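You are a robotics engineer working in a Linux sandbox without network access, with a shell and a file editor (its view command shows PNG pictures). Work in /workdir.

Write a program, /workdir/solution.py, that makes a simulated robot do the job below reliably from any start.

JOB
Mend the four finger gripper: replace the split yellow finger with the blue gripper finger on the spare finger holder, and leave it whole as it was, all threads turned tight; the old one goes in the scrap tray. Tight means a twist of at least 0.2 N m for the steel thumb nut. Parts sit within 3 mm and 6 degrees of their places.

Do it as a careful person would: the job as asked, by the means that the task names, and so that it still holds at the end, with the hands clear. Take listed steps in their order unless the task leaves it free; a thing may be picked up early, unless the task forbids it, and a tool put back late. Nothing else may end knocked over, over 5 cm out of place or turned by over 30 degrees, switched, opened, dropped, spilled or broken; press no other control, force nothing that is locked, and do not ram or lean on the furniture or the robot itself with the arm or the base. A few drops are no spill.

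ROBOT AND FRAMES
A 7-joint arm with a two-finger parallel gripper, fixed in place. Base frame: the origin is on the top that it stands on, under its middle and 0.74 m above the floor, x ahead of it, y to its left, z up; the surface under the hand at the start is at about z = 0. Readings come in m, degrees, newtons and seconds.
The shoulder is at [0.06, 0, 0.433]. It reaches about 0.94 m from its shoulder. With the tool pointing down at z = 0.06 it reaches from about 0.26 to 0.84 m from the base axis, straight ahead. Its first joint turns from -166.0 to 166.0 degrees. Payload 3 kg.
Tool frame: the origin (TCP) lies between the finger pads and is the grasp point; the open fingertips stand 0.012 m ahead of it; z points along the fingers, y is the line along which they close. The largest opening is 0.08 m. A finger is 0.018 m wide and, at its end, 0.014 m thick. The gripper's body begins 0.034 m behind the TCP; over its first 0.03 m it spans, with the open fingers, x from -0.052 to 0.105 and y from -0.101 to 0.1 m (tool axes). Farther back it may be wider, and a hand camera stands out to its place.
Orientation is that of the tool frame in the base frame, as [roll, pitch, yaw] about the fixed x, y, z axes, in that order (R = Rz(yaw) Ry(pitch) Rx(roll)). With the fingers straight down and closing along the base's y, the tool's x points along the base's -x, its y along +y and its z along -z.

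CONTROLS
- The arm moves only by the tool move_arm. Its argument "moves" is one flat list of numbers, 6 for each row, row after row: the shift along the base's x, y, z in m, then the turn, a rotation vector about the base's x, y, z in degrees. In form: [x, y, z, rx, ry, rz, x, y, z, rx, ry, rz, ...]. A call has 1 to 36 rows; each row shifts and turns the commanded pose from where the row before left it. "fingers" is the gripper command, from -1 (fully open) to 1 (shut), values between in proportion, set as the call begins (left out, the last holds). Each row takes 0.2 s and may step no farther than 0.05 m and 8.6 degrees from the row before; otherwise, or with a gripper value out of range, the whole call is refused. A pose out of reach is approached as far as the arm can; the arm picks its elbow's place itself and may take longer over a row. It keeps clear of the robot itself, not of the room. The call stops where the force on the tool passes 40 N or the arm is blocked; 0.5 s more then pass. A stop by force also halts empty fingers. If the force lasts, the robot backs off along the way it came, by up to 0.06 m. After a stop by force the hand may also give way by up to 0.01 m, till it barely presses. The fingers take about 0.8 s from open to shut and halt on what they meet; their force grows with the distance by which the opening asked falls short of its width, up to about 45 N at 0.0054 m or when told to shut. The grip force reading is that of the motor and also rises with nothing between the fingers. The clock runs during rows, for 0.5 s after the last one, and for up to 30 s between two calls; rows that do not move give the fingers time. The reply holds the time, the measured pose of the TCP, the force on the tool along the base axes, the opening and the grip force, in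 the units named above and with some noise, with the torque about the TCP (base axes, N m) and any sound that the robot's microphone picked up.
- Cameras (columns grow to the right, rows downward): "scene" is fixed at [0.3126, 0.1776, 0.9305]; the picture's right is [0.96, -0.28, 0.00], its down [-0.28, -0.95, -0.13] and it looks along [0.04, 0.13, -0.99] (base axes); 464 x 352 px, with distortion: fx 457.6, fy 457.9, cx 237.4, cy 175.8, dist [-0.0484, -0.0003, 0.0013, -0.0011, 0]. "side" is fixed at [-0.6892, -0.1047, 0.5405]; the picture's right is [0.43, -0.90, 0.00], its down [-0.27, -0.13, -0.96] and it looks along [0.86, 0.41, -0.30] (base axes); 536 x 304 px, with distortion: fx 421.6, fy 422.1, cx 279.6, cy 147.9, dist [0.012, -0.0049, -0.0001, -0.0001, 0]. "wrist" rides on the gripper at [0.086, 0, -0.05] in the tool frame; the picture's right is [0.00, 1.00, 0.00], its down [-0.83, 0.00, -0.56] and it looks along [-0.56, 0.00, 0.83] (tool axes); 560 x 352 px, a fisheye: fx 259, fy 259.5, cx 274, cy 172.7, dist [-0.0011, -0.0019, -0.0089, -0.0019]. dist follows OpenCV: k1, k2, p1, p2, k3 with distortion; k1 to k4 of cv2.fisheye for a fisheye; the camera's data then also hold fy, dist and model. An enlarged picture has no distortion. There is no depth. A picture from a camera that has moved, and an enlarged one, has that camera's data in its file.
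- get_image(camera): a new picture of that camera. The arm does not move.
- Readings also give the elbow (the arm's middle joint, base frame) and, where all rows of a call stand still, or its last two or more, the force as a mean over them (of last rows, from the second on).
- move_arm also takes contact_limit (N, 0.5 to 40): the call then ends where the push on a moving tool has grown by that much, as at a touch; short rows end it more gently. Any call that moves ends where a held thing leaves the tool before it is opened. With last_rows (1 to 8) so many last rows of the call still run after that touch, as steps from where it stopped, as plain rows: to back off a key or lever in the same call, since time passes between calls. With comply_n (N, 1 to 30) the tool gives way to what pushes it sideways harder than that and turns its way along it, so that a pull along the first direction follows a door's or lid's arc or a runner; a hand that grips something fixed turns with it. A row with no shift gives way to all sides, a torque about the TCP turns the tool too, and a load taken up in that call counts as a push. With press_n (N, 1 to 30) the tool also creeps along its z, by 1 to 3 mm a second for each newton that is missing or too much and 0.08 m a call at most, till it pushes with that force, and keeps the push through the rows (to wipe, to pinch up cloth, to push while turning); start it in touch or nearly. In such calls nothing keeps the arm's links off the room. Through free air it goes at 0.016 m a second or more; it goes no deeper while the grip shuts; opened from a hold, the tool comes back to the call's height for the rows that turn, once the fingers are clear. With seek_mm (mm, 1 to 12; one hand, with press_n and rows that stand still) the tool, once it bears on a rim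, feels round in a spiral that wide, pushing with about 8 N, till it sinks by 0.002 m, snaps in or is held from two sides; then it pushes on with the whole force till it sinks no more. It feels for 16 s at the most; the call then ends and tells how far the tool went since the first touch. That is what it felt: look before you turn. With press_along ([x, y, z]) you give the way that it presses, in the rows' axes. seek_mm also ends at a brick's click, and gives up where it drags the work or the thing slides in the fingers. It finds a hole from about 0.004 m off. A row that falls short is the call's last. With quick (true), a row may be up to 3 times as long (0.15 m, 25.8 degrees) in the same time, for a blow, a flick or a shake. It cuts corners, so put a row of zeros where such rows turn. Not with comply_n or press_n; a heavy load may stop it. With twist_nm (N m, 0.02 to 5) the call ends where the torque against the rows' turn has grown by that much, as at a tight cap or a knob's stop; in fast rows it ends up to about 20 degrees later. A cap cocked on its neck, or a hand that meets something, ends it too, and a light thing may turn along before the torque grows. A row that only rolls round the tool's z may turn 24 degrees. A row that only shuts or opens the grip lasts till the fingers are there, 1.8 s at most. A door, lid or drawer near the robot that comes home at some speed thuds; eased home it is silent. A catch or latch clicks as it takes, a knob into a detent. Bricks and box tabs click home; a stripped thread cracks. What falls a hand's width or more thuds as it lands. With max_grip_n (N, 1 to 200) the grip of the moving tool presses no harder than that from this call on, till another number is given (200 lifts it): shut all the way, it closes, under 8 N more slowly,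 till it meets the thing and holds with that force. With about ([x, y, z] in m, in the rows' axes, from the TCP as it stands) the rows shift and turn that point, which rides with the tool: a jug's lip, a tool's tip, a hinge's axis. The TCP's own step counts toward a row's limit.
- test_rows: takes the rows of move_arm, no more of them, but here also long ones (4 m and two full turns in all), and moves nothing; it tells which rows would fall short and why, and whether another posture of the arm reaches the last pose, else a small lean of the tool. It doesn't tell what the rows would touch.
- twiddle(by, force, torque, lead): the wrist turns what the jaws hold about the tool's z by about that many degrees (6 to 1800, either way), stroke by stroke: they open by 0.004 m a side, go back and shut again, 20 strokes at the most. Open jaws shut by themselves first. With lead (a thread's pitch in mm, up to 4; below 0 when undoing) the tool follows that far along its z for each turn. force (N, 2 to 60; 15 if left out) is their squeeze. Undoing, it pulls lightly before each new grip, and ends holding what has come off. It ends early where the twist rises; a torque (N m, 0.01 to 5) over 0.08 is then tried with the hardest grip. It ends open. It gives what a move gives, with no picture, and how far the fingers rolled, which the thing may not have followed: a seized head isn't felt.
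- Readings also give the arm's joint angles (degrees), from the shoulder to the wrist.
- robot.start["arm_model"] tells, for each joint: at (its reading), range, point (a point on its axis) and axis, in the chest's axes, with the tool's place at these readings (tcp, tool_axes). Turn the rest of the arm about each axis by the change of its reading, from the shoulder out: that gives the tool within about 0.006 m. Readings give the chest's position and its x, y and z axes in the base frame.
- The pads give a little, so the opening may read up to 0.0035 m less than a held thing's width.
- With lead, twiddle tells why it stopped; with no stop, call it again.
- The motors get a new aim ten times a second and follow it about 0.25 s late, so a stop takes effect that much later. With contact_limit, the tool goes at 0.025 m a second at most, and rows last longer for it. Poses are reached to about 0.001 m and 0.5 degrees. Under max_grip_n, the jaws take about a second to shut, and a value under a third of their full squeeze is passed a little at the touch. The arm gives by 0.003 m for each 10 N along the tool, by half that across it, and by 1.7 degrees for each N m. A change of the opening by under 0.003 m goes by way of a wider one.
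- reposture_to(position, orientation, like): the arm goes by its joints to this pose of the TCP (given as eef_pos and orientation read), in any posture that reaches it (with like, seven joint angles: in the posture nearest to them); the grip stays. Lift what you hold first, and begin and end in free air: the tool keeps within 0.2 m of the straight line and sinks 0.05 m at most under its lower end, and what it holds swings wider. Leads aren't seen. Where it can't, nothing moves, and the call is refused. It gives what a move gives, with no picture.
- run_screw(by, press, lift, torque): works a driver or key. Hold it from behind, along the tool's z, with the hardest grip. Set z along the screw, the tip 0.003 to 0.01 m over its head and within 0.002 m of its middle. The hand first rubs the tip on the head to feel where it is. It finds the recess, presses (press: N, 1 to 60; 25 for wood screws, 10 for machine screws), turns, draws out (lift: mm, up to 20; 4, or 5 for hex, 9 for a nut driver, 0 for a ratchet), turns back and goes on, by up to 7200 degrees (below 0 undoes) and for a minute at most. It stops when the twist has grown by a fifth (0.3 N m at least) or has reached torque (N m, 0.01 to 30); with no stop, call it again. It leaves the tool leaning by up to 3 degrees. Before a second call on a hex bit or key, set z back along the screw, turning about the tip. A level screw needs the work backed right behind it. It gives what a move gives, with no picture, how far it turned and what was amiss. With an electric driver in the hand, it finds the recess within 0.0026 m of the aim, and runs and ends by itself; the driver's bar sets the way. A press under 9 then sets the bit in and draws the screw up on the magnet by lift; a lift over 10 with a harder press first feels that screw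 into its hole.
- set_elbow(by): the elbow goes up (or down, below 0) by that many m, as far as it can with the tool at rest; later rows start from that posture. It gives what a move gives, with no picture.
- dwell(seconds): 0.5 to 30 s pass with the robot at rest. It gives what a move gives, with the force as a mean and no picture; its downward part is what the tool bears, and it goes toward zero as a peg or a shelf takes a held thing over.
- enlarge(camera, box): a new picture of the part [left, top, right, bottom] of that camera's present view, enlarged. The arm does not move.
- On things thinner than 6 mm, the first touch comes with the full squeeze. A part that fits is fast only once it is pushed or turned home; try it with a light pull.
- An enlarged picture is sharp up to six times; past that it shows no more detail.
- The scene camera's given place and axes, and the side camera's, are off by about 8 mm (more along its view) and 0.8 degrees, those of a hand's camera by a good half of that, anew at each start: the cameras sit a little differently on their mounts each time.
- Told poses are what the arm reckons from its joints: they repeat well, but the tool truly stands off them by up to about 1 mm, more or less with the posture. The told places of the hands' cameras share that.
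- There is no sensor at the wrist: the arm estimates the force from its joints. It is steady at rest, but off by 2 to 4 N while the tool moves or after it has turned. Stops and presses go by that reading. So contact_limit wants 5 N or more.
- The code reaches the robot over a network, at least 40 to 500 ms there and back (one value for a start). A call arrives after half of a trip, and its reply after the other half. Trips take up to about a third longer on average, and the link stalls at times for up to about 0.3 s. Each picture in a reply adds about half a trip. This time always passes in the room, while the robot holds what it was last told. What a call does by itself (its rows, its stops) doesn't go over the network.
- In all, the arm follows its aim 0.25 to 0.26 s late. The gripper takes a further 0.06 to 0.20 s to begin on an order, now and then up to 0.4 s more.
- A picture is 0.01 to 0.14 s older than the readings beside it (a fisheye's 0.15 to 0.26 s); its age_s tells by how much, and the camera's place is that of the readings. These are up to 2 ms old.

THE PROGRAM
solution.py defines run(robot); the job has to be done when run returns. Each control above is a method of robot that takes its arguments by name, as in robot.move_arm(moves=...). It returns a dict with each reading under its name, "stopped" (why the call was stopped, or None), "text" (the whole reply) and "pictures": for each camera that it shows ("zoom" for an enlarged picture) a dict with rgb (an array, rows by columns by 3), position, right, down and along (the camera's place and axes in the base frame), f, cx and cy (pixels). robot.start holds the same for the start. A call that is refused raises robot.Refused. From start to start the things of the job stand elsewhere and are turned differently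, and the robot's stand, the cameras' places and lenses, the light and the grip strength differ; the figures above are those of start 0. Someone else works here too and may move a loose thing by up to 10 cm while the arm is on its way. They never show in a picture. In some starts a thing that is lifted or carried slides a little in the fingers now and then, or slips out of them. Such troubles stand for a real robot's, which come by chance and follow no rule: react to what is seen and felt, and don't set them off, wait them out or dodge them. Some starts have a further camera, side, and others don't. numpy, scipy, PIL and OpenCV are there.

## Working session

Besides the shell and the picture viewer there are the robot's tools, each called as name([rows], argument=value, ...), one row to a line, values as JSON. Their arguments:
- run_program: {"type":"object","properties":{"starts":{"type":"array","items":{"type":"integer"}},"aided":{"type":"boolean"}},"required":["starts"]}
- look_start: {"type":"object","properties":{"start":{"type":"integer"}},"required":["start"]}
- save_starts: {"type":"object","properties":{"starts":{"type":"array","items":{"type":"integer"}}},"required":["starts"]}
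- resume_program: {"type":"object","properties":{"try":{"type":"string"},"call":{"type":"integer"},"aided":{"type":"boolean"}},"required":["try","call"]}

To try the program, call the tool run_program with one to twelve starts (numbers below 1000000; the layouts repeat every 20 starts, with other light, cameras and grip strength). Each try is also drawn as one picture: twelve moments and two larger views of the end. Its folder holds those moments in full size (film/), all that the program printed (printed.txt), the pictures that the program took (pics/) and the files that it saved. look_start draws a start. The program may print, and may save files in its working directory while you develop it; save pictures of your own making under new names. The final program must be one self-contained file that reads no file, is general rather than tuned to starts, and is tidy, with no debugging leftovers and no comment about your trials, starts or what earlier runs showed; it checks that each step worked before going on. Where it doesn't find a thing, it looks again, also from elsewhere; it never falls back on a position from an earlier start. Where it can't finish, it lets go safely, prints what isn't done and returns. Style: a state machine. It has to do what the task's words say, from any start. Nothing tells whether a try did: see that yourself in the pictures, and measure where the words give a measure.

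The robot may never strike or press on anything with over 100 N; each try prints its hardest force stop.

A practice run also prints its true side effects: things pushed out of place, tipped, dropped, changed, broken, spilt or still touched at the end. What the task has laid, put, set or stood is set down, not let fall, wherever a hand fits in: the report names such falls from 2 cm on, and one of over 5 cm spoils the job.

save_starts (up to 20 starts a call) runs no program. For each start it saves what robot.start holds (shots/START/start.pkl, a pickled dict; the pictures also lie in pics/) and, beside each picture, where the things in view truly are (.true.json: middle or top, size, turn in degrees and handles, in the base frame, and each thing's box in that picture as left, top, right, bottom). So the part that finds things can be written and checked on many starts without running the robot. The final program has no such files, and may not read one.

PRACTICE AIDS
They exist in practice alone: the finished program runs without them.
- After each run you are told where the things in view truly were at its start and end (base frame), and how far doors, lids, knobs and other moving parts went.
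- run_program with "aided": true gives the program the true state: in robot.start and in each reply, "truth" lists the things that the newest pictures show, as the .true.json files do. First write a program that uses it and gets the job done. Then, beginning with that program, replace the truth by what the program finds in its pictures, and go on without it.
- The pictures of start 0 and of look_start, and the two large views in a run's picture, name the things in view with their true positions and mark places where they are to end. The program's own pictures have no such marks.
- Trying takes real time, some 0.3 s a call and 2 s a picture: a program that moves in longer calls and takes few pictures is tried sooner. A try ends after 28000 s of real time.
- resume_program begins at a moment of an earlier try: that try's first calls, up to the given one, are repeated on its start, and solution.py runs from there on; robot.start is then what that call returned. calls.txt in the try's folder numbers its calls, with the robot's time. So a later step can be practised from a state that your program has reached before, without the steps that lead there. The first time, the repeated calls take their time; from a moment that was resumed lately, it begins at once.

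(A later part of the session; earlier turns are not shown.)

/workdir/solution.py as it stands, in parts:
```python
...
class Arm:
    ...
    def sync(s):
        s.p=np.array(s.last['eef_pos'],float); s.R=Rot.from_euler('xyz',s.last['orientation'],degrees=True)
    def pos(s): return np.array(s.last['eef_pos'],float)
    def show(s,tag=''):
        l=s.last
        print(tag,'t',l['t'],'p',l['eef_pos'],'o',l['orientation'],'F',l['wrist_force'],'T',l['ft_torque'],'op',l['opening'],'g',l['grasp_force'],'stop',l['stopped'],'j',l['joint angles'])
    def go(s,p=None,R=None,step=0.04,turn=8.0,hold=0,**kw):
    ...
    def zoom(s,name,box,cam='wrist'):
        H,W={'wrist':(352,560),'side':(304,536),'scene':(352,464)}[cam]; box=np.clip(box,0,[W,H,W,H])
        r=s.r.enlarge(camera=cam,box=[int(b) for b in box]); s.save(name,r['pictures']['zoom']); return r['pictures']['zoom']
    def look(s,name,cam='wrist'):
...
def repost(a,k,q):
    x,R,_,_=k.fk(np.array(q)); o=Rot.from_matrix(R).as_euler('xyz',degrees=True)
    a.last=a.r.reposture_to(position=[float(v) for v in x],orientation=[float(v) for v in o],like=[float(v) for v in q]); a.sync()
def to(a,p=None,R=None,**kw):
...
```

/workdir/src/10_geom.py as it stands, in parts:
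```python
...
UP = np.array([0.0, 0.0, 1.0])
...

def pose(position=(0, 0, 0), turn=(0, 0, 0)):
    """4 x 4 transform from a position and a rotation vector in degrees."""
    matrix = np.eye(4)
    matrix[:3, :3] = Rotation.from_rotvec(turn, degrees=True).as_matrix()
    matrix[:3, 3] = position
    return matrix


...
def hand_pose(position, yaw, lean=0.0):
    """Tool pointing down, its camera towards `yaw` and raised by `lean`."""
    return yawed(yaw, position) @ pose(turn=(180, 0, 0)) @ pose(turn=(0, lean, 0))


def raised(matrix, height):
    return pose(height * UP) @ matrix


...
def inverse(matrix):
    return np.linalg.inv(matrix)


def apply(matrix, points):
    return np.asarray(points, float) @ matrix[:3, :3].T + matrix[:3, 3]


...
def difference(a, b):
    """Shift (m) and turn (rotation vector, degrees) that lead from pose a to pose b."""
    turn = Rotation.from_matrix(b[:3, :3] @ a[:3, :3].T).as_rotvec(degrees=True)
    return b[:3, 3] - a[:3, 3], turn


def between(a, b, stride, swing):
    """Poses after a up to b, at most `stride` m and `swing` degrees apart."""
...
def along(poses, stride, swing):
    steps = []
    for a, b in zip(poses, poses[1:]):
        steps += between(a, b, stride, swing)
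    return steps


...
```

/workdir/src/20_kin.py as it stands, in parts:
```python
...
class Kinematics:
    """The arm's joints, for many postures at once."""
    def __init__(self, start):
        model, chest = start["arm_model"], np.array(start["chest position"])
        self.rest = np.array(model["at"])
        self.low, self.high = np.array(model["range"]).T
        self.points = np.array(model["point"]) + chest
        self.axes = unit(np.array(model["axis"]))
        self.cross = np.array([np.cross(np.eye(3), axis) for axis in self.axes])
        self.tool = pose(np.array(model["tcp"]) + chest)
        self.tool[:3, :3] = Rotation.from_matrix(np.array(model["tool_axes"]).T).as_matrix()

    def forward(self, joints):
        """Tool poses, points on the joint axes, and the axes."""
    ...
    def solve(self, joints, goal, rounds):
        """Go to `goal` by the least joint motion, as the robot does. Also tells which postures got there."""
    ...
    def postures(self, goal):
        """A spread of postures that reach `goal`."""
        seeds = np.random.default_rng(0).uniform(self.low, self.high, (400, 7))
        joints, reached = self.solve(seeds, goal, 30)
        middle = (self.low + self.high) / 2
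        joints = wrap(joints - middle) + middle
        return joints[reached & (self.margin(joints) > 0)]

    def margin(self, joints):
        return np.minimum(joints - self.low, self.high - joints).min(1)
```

View /workdir/v/a.png

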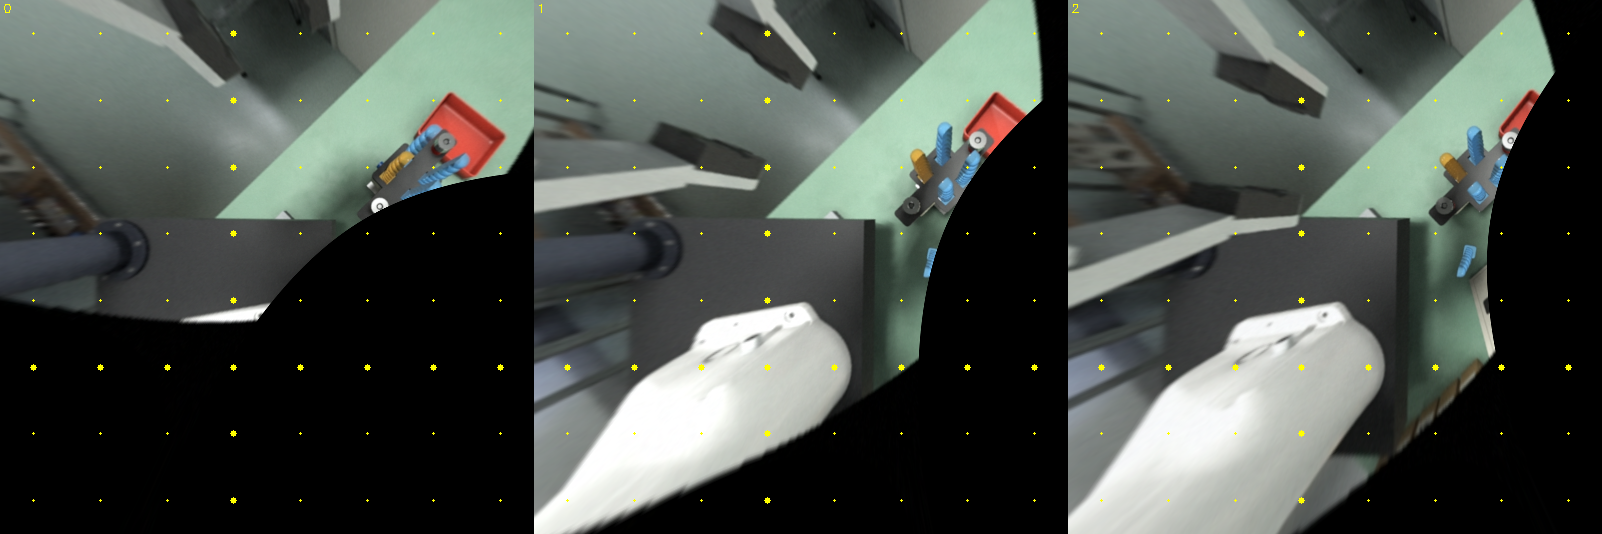

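```bash
cd /workdir; cat > dev/arm0.py <<'E'
import pickle
U=np.array([1,1,0])/2**.5; V=np.array([-1,1,0])/2**.5; Z=UP
np.set_printoptions(precision=4,suppress=True,linewidth=200)
class A0:
    def __init__(s,robot,C):
        s.r=robot; s.C=np.array(C,float); s.read(robot.start)
        st=robot.start if 'arm_model' in robot.start else None
        s.k=Kinematics(st or {'arm_model':AM,'chest position':[0,0,0.433]})
    def read(s,l):
        s.last=l; s.T=pose(l['eef_pos']); s.T[:3,:3]=Rotation.from_euler('xyz',l['orientation'],degrees=True).as_matrix(); s.q=np.array(l['joint angles'],float); return l
    def show(s,tag=''):
        l=s.last; print(tag,'t',l['t'],'p',l['eef_pos'],'o',l['orientation'],'F',l['wrist_force'],'T',l['ft_torque'],'op',l['opening'],'g',l['grasp_force'],'j',l['joint angles'],(l['stopped'] or '')[:90],[ (k,v) for k,v in l.items() if 'sound' in k or 'hear' in k])
    def rows(s,R,**kw):
        R=list(R)
        while R:
            s.read(s.r.move_arm(moves=[float(x) for r in R[:36] for x in r],**kw)); R=R[36:]
            if s.last['stopped']: break
        return s.last['stopped']
    def go(s,*Ts,stride=0.03,hold=0,pre=0,**kw):
        P=[s.T]+along([s.T,*Ts],stride,8); R=[]
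        for a,b in zip(P,P[1:]): R.append(list(np.round(b[:3,3],4)-np.round(a[:3,3],4))+list(difference(a,b)[1]))
        return s.rows([[0]*6]*pre+R+[[0]*6]*hold,**kw)
    def settle(s,T):
        for i in range(3):
            d,w=difference(s.T,T)
            if np.abs(d).max()<0.0003 and np.abs(w).max()<0.2: break
            s.go(T,hold=1)
    def grip(s,w,**kw): return s.rows([[0]*6]*2,fingers=float(np.clip(1-w/0.04,-1,1)),**kw)
    def health(s,Q,steps):
        h=np.full(len(Q),99.)
        for T in steps:
            N,ok=s.k.solve(Q,T,2); _,P,_=s.k.forward(N)
            h=np.minimum.reduce([h,s.k.margin(N),np.where(ok,99,-99),25-np.abs(N-Q).max(1),((P[:,2:4]-s.C)@V+0.2).min(1)*250,(np.linalg.norm(P[:,2:4,:2]-[-0.17,0.175],axis=2).min(1)-0.08)*250]); Q=N
        return h,Q
    def prepare(s,poses):
        steps=along(poses,0.02,6); h,_=s.health(s.q[None],between(s.T,poses[0],0.02,6)+steps)
        if h[0]>8: s.go(poses[0]); return
        Q=s.k.postures(poses[0]); H,_=s.health(Q,steps); i=np.argmax(np.minimum(H,15)-0.01*np.abs(Q-s.q).max(1)); print('reposture',h,H[i],Q[i].round())
        o=Rotation.from_matrix(poses[0][:3,:3]).as_euler('xyz',degrees=True)
        s.read(s.r.reposture_to(position=poses[0][:3,3].tolist(),orientation=o.tolist(),like=Q[i].tolist())); s.show('reposted')
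    def save(s,name,pic):
        pic=dict(pic,tool=s.T,opening=s.last['opening']); pickle.dump(pic,open(name+'.pkl','wb')); cv2.imwrite(name+'.png',pic['rgb'][...,::-1]); return pic
    def look(s,name,cam='wrist'):
        s.read(s.r.get_image(camera=cam)); return s.save(name,s.last['pictures'][cam])
    def zoom(s,name,box,cam='wrist'):
        H,W={'wrist':(352,560),'side':(304,536),'scene':(352,464)}[cam]; box=np.clip(box,0,[W,H,W,H])
        r=s.r.enlarge(camera=cam,box=[int(b) for b in box]); s.last=dict(s.last,truth=r.get('truth')); return s.save(name,r['pictures']['zoom'])
    def at(s,name,P,rad,cam='wrist'):
        if cam=='wrist':
            X=apply(inverse(s.T),P)-[0.086,0,-0.05]; X=np.array([X[1],-0.83*X[0]-0.56*X[2],-0.56*X[0]+0.83*X[2]]); r=np.hypot(X[0],X[1]); t=np.arctan2(r,X[2]); u,v=259*t*X[:2]/r+[274,173]; h=259*rad/np.linalg.norm(X)
        else:
            p=s.side; X=np.array([p['right'],p['down'],p['along']])@(P-p['position']); u,v=p['f']*X[:2]/X[2]+[p['cx'],p['cy']]; h=p['f']*rad/X[2]
        return s.zoom(name,[u-h,v-h,u+h,v+h],cam)
    def tru(s,name,near):
        T=[t for t in s.last.get('truth') or [] if name in t['name'] and 'centre' in t]
        T.sort(key=lambda t:np.linalg.norm(np.array(t['centre'])-near))
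        return (T[0]['centre'],T[0]['yaw'],T[0]['tilt']) if T else None
E
python3 -c "
import pickle; print('AM=',pickle.load(open('shots/18/start.pkl','rb'))['arm_model'])" >> dev/arm0.py
cat > dev/e8.py <<'E'
def run(robot):
    C=np.array([0.3359,0.2864,0]); a=A0(robot,C); a.side=a.look('side','side'); print(list(robot.start))
    F=C+0.068*U; N=C-0.068*U
    # far nut is in the hand
    a.go(hand_pose(F+0.135*Z,225,20),hold=2); a.at('held_nut',a.T[:3,3]-0.015*Z,0.035); a.at('stud_side',F+0.105*Z,0.035,'side')
    P=C+0.25*U+0.15*V
    a.go(hand_pose(F+0.21*Z,225,20),hand_pose(P+0.21*Z,225,20),hand_pose(P+0.03*Z,225,20))
    a.go(hand_pose(P+0.005*Z,225,20),contact_limit=6); a.show('nut down'); a.grip(0.04); a.go(raised(a.T,0.04),hold=2); a.at('nut_table',P+0.01*Z,0.03); print(a.tru('nut',P))
    a.go(hand_pose(P+0.25*Z,225,17))
    P=C+0.04*U+0.17*V; y=45
    H=lambda p,z,yy=y: hand_pose(p+z*Z,yy,17)
    a.prepare([H(P,0.25),H(N,0.22),H(N,0.106),H(N,0.106,y-32),H(N,0.106,y+32),H(N,0.106),H(N,0.22),H(P,0.22),H(P,0.015),H(P,0.22)])
    a.go(H(N,0.22),H(N,0.13),fingers=0.1); a.go(H(N,0.106),contact_limit=8); a.show('at near')
    for i in range(50):
        z=0.106+i*64/360*0.00125*0.6
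        a.go(H(N,z,y-32),fingers=0.15,pre=1); a.rows([[0]*6]+[[0,0,0,0,0,8]]*8,fingers=1,max_grip_n=30)
        if i>=28:
            z0=a.T[2,3]; a.rows([[0,0,0.002,0,0,0],[0]*6]); print(i,a.T[2,3]-z0)
            if a.T[2,3]-z0>0.0012: break
            a.rows([[0,0,-0.002,0,0,0]])
    a.show('off'); a.go(raised(a.T,0.02),contact_limit=8); a.go(H(N,0.22),H(P,0.22),H(P,0.03)); a.go(H(P,0.005),contact_limit=6); a.show('nut down'); a.grip(0.04); a.go(H(P,0.22))
    a.go(H(N,0.22),H(N,0.125),hold=2); a.at('spacer_on',N+0.09*Z,0.03); a.at('spacer_side',N+0.09*Z,0.03,'side')
    a.go(H(N,0.0955),contact_limit=8); a.show('at spacer'); a.grip(0,max_grip_n=20); a.show('grip'); a.go(H(N,0.125),contact_limit=8,hold=2); a.show('lift'); a.at('held_spacer',N+0.105*Z,0.035); a.at('stud_side2',N+0.095*Z,0.03,'side')
    P=C-0.02*U+0.17*V
    a.go(H(N,0.22),H(P,0.22),H(P,0.03)); a.go(H(P,0.005),contact_limit=6); a.show('spacer down'); a.grip(0.04); a.go(raised(a.T,0.04),hold=2); a.at('spacer_table',P+0.01*Z,0.03); a.go(H(P,0.25))
    y=225; H=lambda p,z,yy=y: hand_pose(p+z*Z,yy,17); P=C+0.19*U+0.15*V
    a.prepare([H(P,0.25),H(F,0.22),H(F,0.095),H(F,0.22),H(P,0.22),H(P,0.015)])
    a.go(H(F,0.22),H(F,0.12)); a.go(H(F,0.0955),contact_limit=8); a.grip(0,max_grip_n=20); a.go(H(F,0.125),contact_limit=8)
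    a.go(H(F,0.22),H(P,0.22),H(P,0.03)); a.go(H(P,0.005),contact_limit=6); a.show('spacer down'); a.grip(0.06); a.go(H(P,0.22),H(F,0.22),hold=2); a.at('plate_top',C+0.08*Z,0.11); a.show('end')
E
cat src/10_geom.py src/20_kin.py dev/arm0.py dev/e8.py > solution.py
```

```text
(no output)
```

resume_program(try="007_start18", call=115, aided=true)

```text
start 18: the program crashed; ended at 214 s after 1 calls; force stops 0; side effects: mend nut0 is still touched; picture: runs/010_start18/film.png
truly, at the start (base frame, m): blue gripper finger middle [0.332, 0.318, 0.115], turned 135.0 degrees; blue gripper finger middle [0.296, 0.415, 0.049], turned 74.0 degrees; blue gripper finger middle [0.368, 0.283, 0.115], turned -45.0 degrees; blue gripper finger middle [0.339, 0.255, 0.115], turned -45.0 degrees; retainer plate middle [0.336, 0.286, 0.076], turned -135.0 degrees; red spacer middle [0.384, 0.334, 0.085], turned -135.0 degrees; red spacer middle [0.288, 0.238, 0.085], turned -135.0 degrees; steel thumb nut middle [0.384, 0.334, 0.097], turned -135.0 degrees; steel thumb nut middle [0.288, 0.238, 0.097], turned -135.0 degrees; split yellow finger middle [0.304, 0.29, 0.115], turned 135.0 degrees; mend scrap top [0.555, 0.477, 0.004], turned -135.0 degrees; spare finger holder middle [0.095, 0.187, 0.007], turned -135.0 degrees
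truly, at the end (base frame, m): blue gripper finger middle [0.332, 0.318, 0.115], turned 135.0 degrees; blue gripper finger middle [0.296, 0.415, 0.049], turned 74.0 degrees; blue gripper finger middle [0.368, 0.283, 0.115], turned -45.0 degrees; blue gripper finger middle [0.339, 0.255, 0.115], turned -45.0 degrees; retainer plate middle [0.336, 0.286, 0.076], turned -135.0 degrees; red spacer middle [0.384, 0.335, 0.085], turned -134.0 degrees; red spacer middle [0.288, 0.238, 0.085], turned -135.0 degrees; steel thumb nut middle [0.384, 0.334, 0.103], turned -35.0 degrees; steel thumb nut middle [0.288, 0.238, 0.097], turned -135.0 degrees; split yellow finger middle [0.304, 0.29, 0.115], turned 135.0 degrees; mend scrap top [0.555, 0.477, 0.004], turned -135.0 degrees; gripper leaflet middle [0.498, 0.156, 0.133], turned -137.0 degrees; scrap tray middle [0.555, 0.477, 0.015], turned -135.0 degrees; spare finger holder middle [0.095, 0.187, 0.007], turned -135.0 degrees; stock carton middle [0.76, 0.286, 0.035], turned -138.0 degrees; stock carton middle [0.804, 0.33, 0.025], turned -133.0 degrees
Traceback (most recent call last):
  File "solution.py", line 198, in run
    C=np.array([0.3359,0.2864,0]); a=A0(robot,C); a.side=a.look('side','side'); print(list(robot.start))
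                                                         ~~~~~~^^^^^^^^^^^^^^^
  File "solution.py", line 182, in look
    s.read(s.r.get_image(camera=cam)); return s.save(name,s.last['pictures'][cam])
    ~~~~~~^^^^^^^^^^^^^^^^^^^^^^^^^^^
  File "solution.py", line 148, in read
    s.last=l; s.T=pose(l['eef_pos']); s.T[:3,:3]=Rotation.from_euler('xyz',l['orientation'],degrees=True).as_matrix(); s.q=np.array(l['joint angles'],float); return l
                       ~^^^^^^^^^^^
KeyError: 'eef_pos'
```

```bash
cd /workdir; tail -3 runs/007_start18/calls.txt; sed -i "s/s.read(s.r.get_image(camera=cam)); return s.save(name,s.last\['pictures'\]\[cam\])/r=s.r.get_image(camera=cam); s.last=dict(s.last,truth=r.get('truth')); return s.save(name,r['pictures'][cam])/" dev/arm0.py; cat src/10_geom.py src/20_kin.py dev/arm0.py dev/e8.py > solution.py
```

```text
168 306.6 s enlarge
169 308.4 s move_arm
170 308.7 s enlarge
```

resume_program(try="007_start18", call=169, aided=true)

```text
start 18: the program ran to its end; ended at 613 s after 121 calls; force stops 0; side effects: none; picture: runs/011_start18/film.png
truly, at the start (base frame, m): blue gripper finger middle [0.332, 0.318, 0.115], turned 135.0 degrees; blue gripper finger middle [0.296, 0.415, 0.049], turned 74.0 degrees; blue gripper finger middle [0.368, 0.283, 0.115], turned -45.0 degrees; blue gripper finger middle [0.339, 0.255, 0.115], turned -45.0 degrees; retainer plate middle [0.336, 0.286, 0.076], turned -135.0 degrees; red spacer middle [0.384, 0.334, 0.085], turned -135.0 degrees; red spacer middle [0.288, 0.238, 0.085], turned -135.0 degrees; steel thumb nut middle [0.384, 0.334, 0.097], turned -135.0 degrees; steel thumb nut middle [0.288, 0.238, 0.097], turned -135.0 degrees; split yellow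 finger middle [0.304, 0.29, 0.115], turned 135.0 degrees; mend scrap top [0.555, 0.477, 0.004], turned -135.0 degrees; spare finger holder middle [0.095, 0.187, 0.007], turned -135.0 degrees
truly, at the end (base frame, m): blue gripper finger middle [0.332, 0.318, 0.115], turned 135.0 degrees; blue gripper finger middle [0.296, 0.415, 0.049], turned 74.0 degrees; blue gripper finger middle [0.368, 0.283, 0.115], turned -45.0 degrees; blue gripper finger middle [0.339, 0.255, 0.115], turned -45.0 degrees; retainer plate middle [0.336, 0.286, 0.076], turned -135.0 degrees; red spacer middle [0.365, 0.527, 0.005], turned -134.0 degrees; red spacer middle [0.202, 0.393, 0.005], turned -111.0 degrees; steel thumb nut middle [0.407, 0.569, 0.008], turned -160.0 degrees; steel thumb nut middle [0.244, 0.435, 0.008], turned -149.0 degrees; split yellow finger middle [0.304, 0.29, 0.115], turned 135.0 degrees; mend scrap top [0.555, 0.477, 0.004], turned -135.0 degrees; gripper leaflet middle [0.498, 0.156, 0.133], turned -137.0 degrees; scrap tray middle [0.555, 0.477, 0.015], turned -135.0 degrees; spare finger holder middle [0.095, 0.187, 0.007], turned -135.0 degrees; stock carton middle [0.76, 0.286, 0.035], turned -138.0 degrees
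ked; the commanded pos []
([0.407, 0.569, 0.008], -160.0, 0)
reposture [-208.3075] -22.41950436554807 [ -21.   39.   83.  145.  -81.   42. -100.]
reposted t 326.7 p [0.2439, 0.4349, 0.2497] o [-180.0, -17.1, 44.9] F [-4.0, 0.1, 0.4] T [0.12, -0.3, 0.04] op 0.0406 g 0.0 j [-20.5, 36.9, 82.6, 145.1, -80.4, 39.8, -100.4]  []
at near t 333.9 p [0.2869, 0.2379, 0.1054] o [179.9, -17.0, 45.0] F [1.0, 0.0, 0.6] T [-0.02, 0.17, -0.03] op 0.0365 g 0.0 j [-0.4, 27.3, 31.5, 151.0, -142.5, 14.1, -56.8]  []
28 0.0
29 0.0
30 0.0
31 0.0
32 0.0
33 0.001799999999999996
off t 552.6 p [0.2876, 0.238, 0.1123] o [179.8, -16.9, 77.2] F [2.1, -8.9, -1.3] T [-0.42, -0.18, -0.11] op 0.0248 g 24.8 j [-14.7, 33.0, 37.4, 149.3, -138.2, 7.3, -102.5]  []
nut down t 560.9 p [0.2441, 0.4343, 0.0152] o [179.9, -17.2, 45.2] F [0.2, 0.6, -0.5] T [-0.07, 0.01, 0.05] op 0.0248 g 23.9 j [38.4, 49.0, 19.5, 123.8, -118.7, 18.2, -58.5] stopped in row 1: the force on the tool changed by as much as was asked; the commanded pos []
at spacer t 570.9 p [0.2879, 0.2385, 0.0957] o [-179.7, -17.0, 44.6] F [0.8, -0.3, -0.8] T [0.06, 0.1, 0.06] op 0.0398 g 0.0 j [-6.7, 31.5, 35.5, 151.0, -140.6, 17.4, -62.1]  []
grip t 573.2 p [0.2879, 0.2385, 0.0956] o [-179.7, -17.0, 44.6] F [0.8, 0.6, -1.2] T [-0.04, 0.1, 0.04] op 0.0192 g 20.1 j [-6.7, 31.5, 35.5, 151.0, -140.6, 17.5, -62.1]  []
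lift t 575.6 p [0.288, 0.2374, 0.1247] o [179.7, -17.0, 45.2] F [0.7, -0.6, -1.4] T [-0.1, 0.02, 0.01] op 0.0192 g 19.5 j [-6.5, 24.1, 36.5, 153.2, -136.9, 12.7, -63.3]  []
spacer down t 582.9 p [0.2022, 0.3927, 0.016] o [179.9, -17.2, 45.0] F [-1.2, -0.6, 1.2] T [0.09, -0.04, -0.01] op 0.0179 g 19.8 j [40.7, 45.8, 19.7, 131.5, -128.1, 20.9, -45.0] stopped in row 1: the force on the tool changed by as much as was asked; the commanded pos []
reposture [-145.7487] 16.228045884487344 [106.  51. -59.  96.  45.  79. -12.]
reposted t 592.2 p [0.3636, 0.5271, 0.2501] o [-179.9, -17.2, -135.0] F [2.6, -2.0, -0.4] T [0.13, 0.2, -0.28] op 0.04 g 0.1 j [103.3, 48.1, -55.6, 95.9, 41.0, 77.7, -10.3]  []
spacer down t 607.2 p [0.3645, 0.5268, 0.0156] o [-179.7, -17.0, -135.0] F [1.0, -0.8, -0.4] T [0.0, 0.1, 0.02] op 0.0192 g 20.5 j [92.6, 71.0, -40.3, 86.4, 53.0, 61.9, -13.5] stopped in row 1: the force on the tool changed by as much as was asked; the commanded pos []
end t 612.7 p [0.3834, 0.3344, 0.2198] o [179.6, -17.0, -134.9] F [-1.2, -1.0, 1.4] T [0.08, -0.12, 0.09] op 0.0599 g 0.1 j [110.9, 35.2, -65.5, 129.3, 37.5, 60.4, -26.3]  []
```

```bash
cd /workdir; ls; ls dev src runs; cat src/10_geom.py src/20_kin.py
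```

```text
dev
mont.py
pics
runs
shots
solution.py
src
start0
t1.py
t2.py
t3.py
t4.py
t5.py
t6.py
tr.py
v
dev:
arm0.py
e1.py
e2.py
e3.py
e4.py
e5.py
e6.py
e7.py
e8.py
kin.py
lib.py

runs:
002_start8
003_start8
004_start18
005_start18
006_start18
007_start18
008_start0
009_start0
010_start18
011_start18

src:
10_geom.py
20_kin.py
import cv2
import numpy as np
from scipy import ndimage
from scipy.spatial.transform import Rotation

UP = np.array([0.0, 0.0, 1.0])


class Trouble(Exception):
    """A step did not work out."""


# ---------------------------------------------------------------- geometry

def pose(position=(0, 0, 0), turn=(0, 0, 0)):
    """4 x 4 transform from a position and a rotation vector in degrees."""
    matrix = np.eye(4)
    matrix[:3, :3] = Rotation.from_rotvec(turn, degrees=True).as_matrix()
    matrix[:3, 3] = position
    return matrix


def yawed(degrees, position=(0, 0, 0)):
    return pose(position, (0, 0, degrees))


def hand_pose(position, yaw, lean=0.0):
    """Tool pointing down, its camera towards `yaw` and raised by `lean`."""
    return yawed(yaw, position) @ pose(turn=(180, 0, 0)) @ pose(turn=(0, lean, 0))


def raised(matrix, height):
    return pose(height * UP) @ matrix


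def at_height(matrix, z):
    return raised(matrix, z - matrix[2, 3])


def inverse(matrix):
    return np.linalg.inv(matrix)


def apply(matrix, points):
    return np.asarray(points, float) @ matrix[:3, :3].T + matrix[:3, 3]


def yaw_of(matrix):
    return np.degrees(np.arctan2(matrix[1, 0], matrix[0, 0]))


def tilt_of(matrix):
    return np.degrees(np.arccos(np.clip(matrix[2, 2], -1, 1)))


def wrap(degrees, period=360.0):
    return (degrees + period / 2) % period - period / 2


def difference(a, b):
    """Shift (m) and turn (rotation vector, degrees) that lead from pose a to pose b."""
    turn = Rotation.from_matrix(b[:3, :3] @ a[:3, :3].T).as_rotvec(degrees=True)
    return b[:3, 3] - a[:3, 3], turn


def between(a, b, stride, swing):
    """Poses after a up to b, at most `stride` m and `swing` degrees apart."""
    shift, turn = difference(a, b)
    count = int(max(1, np.ceil(np.linalg.norm(shift) / stride), np.ceil(np.linalg.norm(turn) / swing)))
    steps = []
    for share in np.arange(1, count + 1) / count:
        step = pose(turn=turn * share) @ a
        step[:3, 3] = a[:3, 3] + shift * share
        steps.append(step)
    return steps


def along(poses, stride, swing):
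    steps = []
    for a, b in zip(poses, poses[1:]):
        steps += between(a, b, stride, swing)
    return steps


def unit(vectors):
    return vectors / np.maximum(np.linalg.norm(vectors, axis=-1, keepdims=True), 1e-12)


# ---------------------------------------------------------------- arm model

class Kinematics:
    """The arm's joints, for many postures at once."""

    def __init__(self, start):
        model, chest = start["arm_model"], np.array(start["chest position"])
        self.rest = np.array(model["at"])
        self.low, self.high = np.array(model["range"]).T
        self.points = np.array(model["point"]) + chest
        self.axes = unit(np.array(model["axis"]))
        self.cross = np.array([np.cross(np.eye(3), axis) for axis in self.axes])
        self.tool = pose(np.array(model["tcp"]) + chest)
        self.tool[:3, :3] = Rotation.from_matrix(np.array(model["tool_axes"]).T).as_matrix()

    def forward(self, joints):
        """Tool poses, points on the joint axes, and the axes."""
        angles = np.radians(joints - self.rest)[:, :, None, None]
        turns = np.eye(3) + np.sin(angles) * self.cross + (1 - np.cos(angles)) * (self.cross @ self.cross)
        frame = np.tile(np.eye(4), (len(joints), 1, 1))
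        points, axes = [], []
        for i, point in enumerate(self.points):
            points.append(frame[:, :3, :3] @ point + frame[:, :3, 3])
            axes.append(frame[:, :3, :3] @ self.axes[i])
            frame[:, :3, :3] = frame[:, :3, :3] @ turns[:, i]
            frame[:, :3, 3] = points[-1] - frame[:, :3, :3] @ point
        return frame @ self.tool, np.stack(points, 1), np.stack(axes, 1)

    def solve(self, joints, goal, rounds):
        """Go to `goal` by the least joint motion, as the robot does. Also tells which postures got there."""
        for _ in range(rounds):
            tool, points, axes = self.forward(joints)
            turn = Rotation.from_matrix(goal[:3, :3] @ tool[:, :3, :3].transpose(0, 2, 1)).as_rotvec()
            error = np.hstack([goal[:3, 3] - tool[:, :3, 3], turn])
            columns = np.concatenate([np.cross(axes, tool[:, None, :3, 3] - points), axes], 2)
            gram = columns.transpose(0, 2, 1) @ columns + 1e-5 * np.eye(6)
            step = (columns @ np.linalg.solve(gram, error[:, :, None]))[:, :, 0]
            joints = joints + np.degrees(step * np.minimum(1, 0.4 / (np.abs(step).max(1, keepdims=True) + 1e-9)))
        return joints, np.abs(error).max(1) < 0.004

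    def postures(self, goal):
        """A spread of postures that reach `goal`."""
        seeds = np.random.default_rng(0).uniform(self.low, self.high, (400, 7))
        joints, reached = self.solve(seeds, goal, 30)
        middle = (self.low + self.high) / 2
        joints = wrap(joints - middle) + middle
        return joints[reached & (self.margin(joints) > 0)]

    def margin(self, joints):
        return np.minimum(joints - self.low, self.high - joints).min(1)
```

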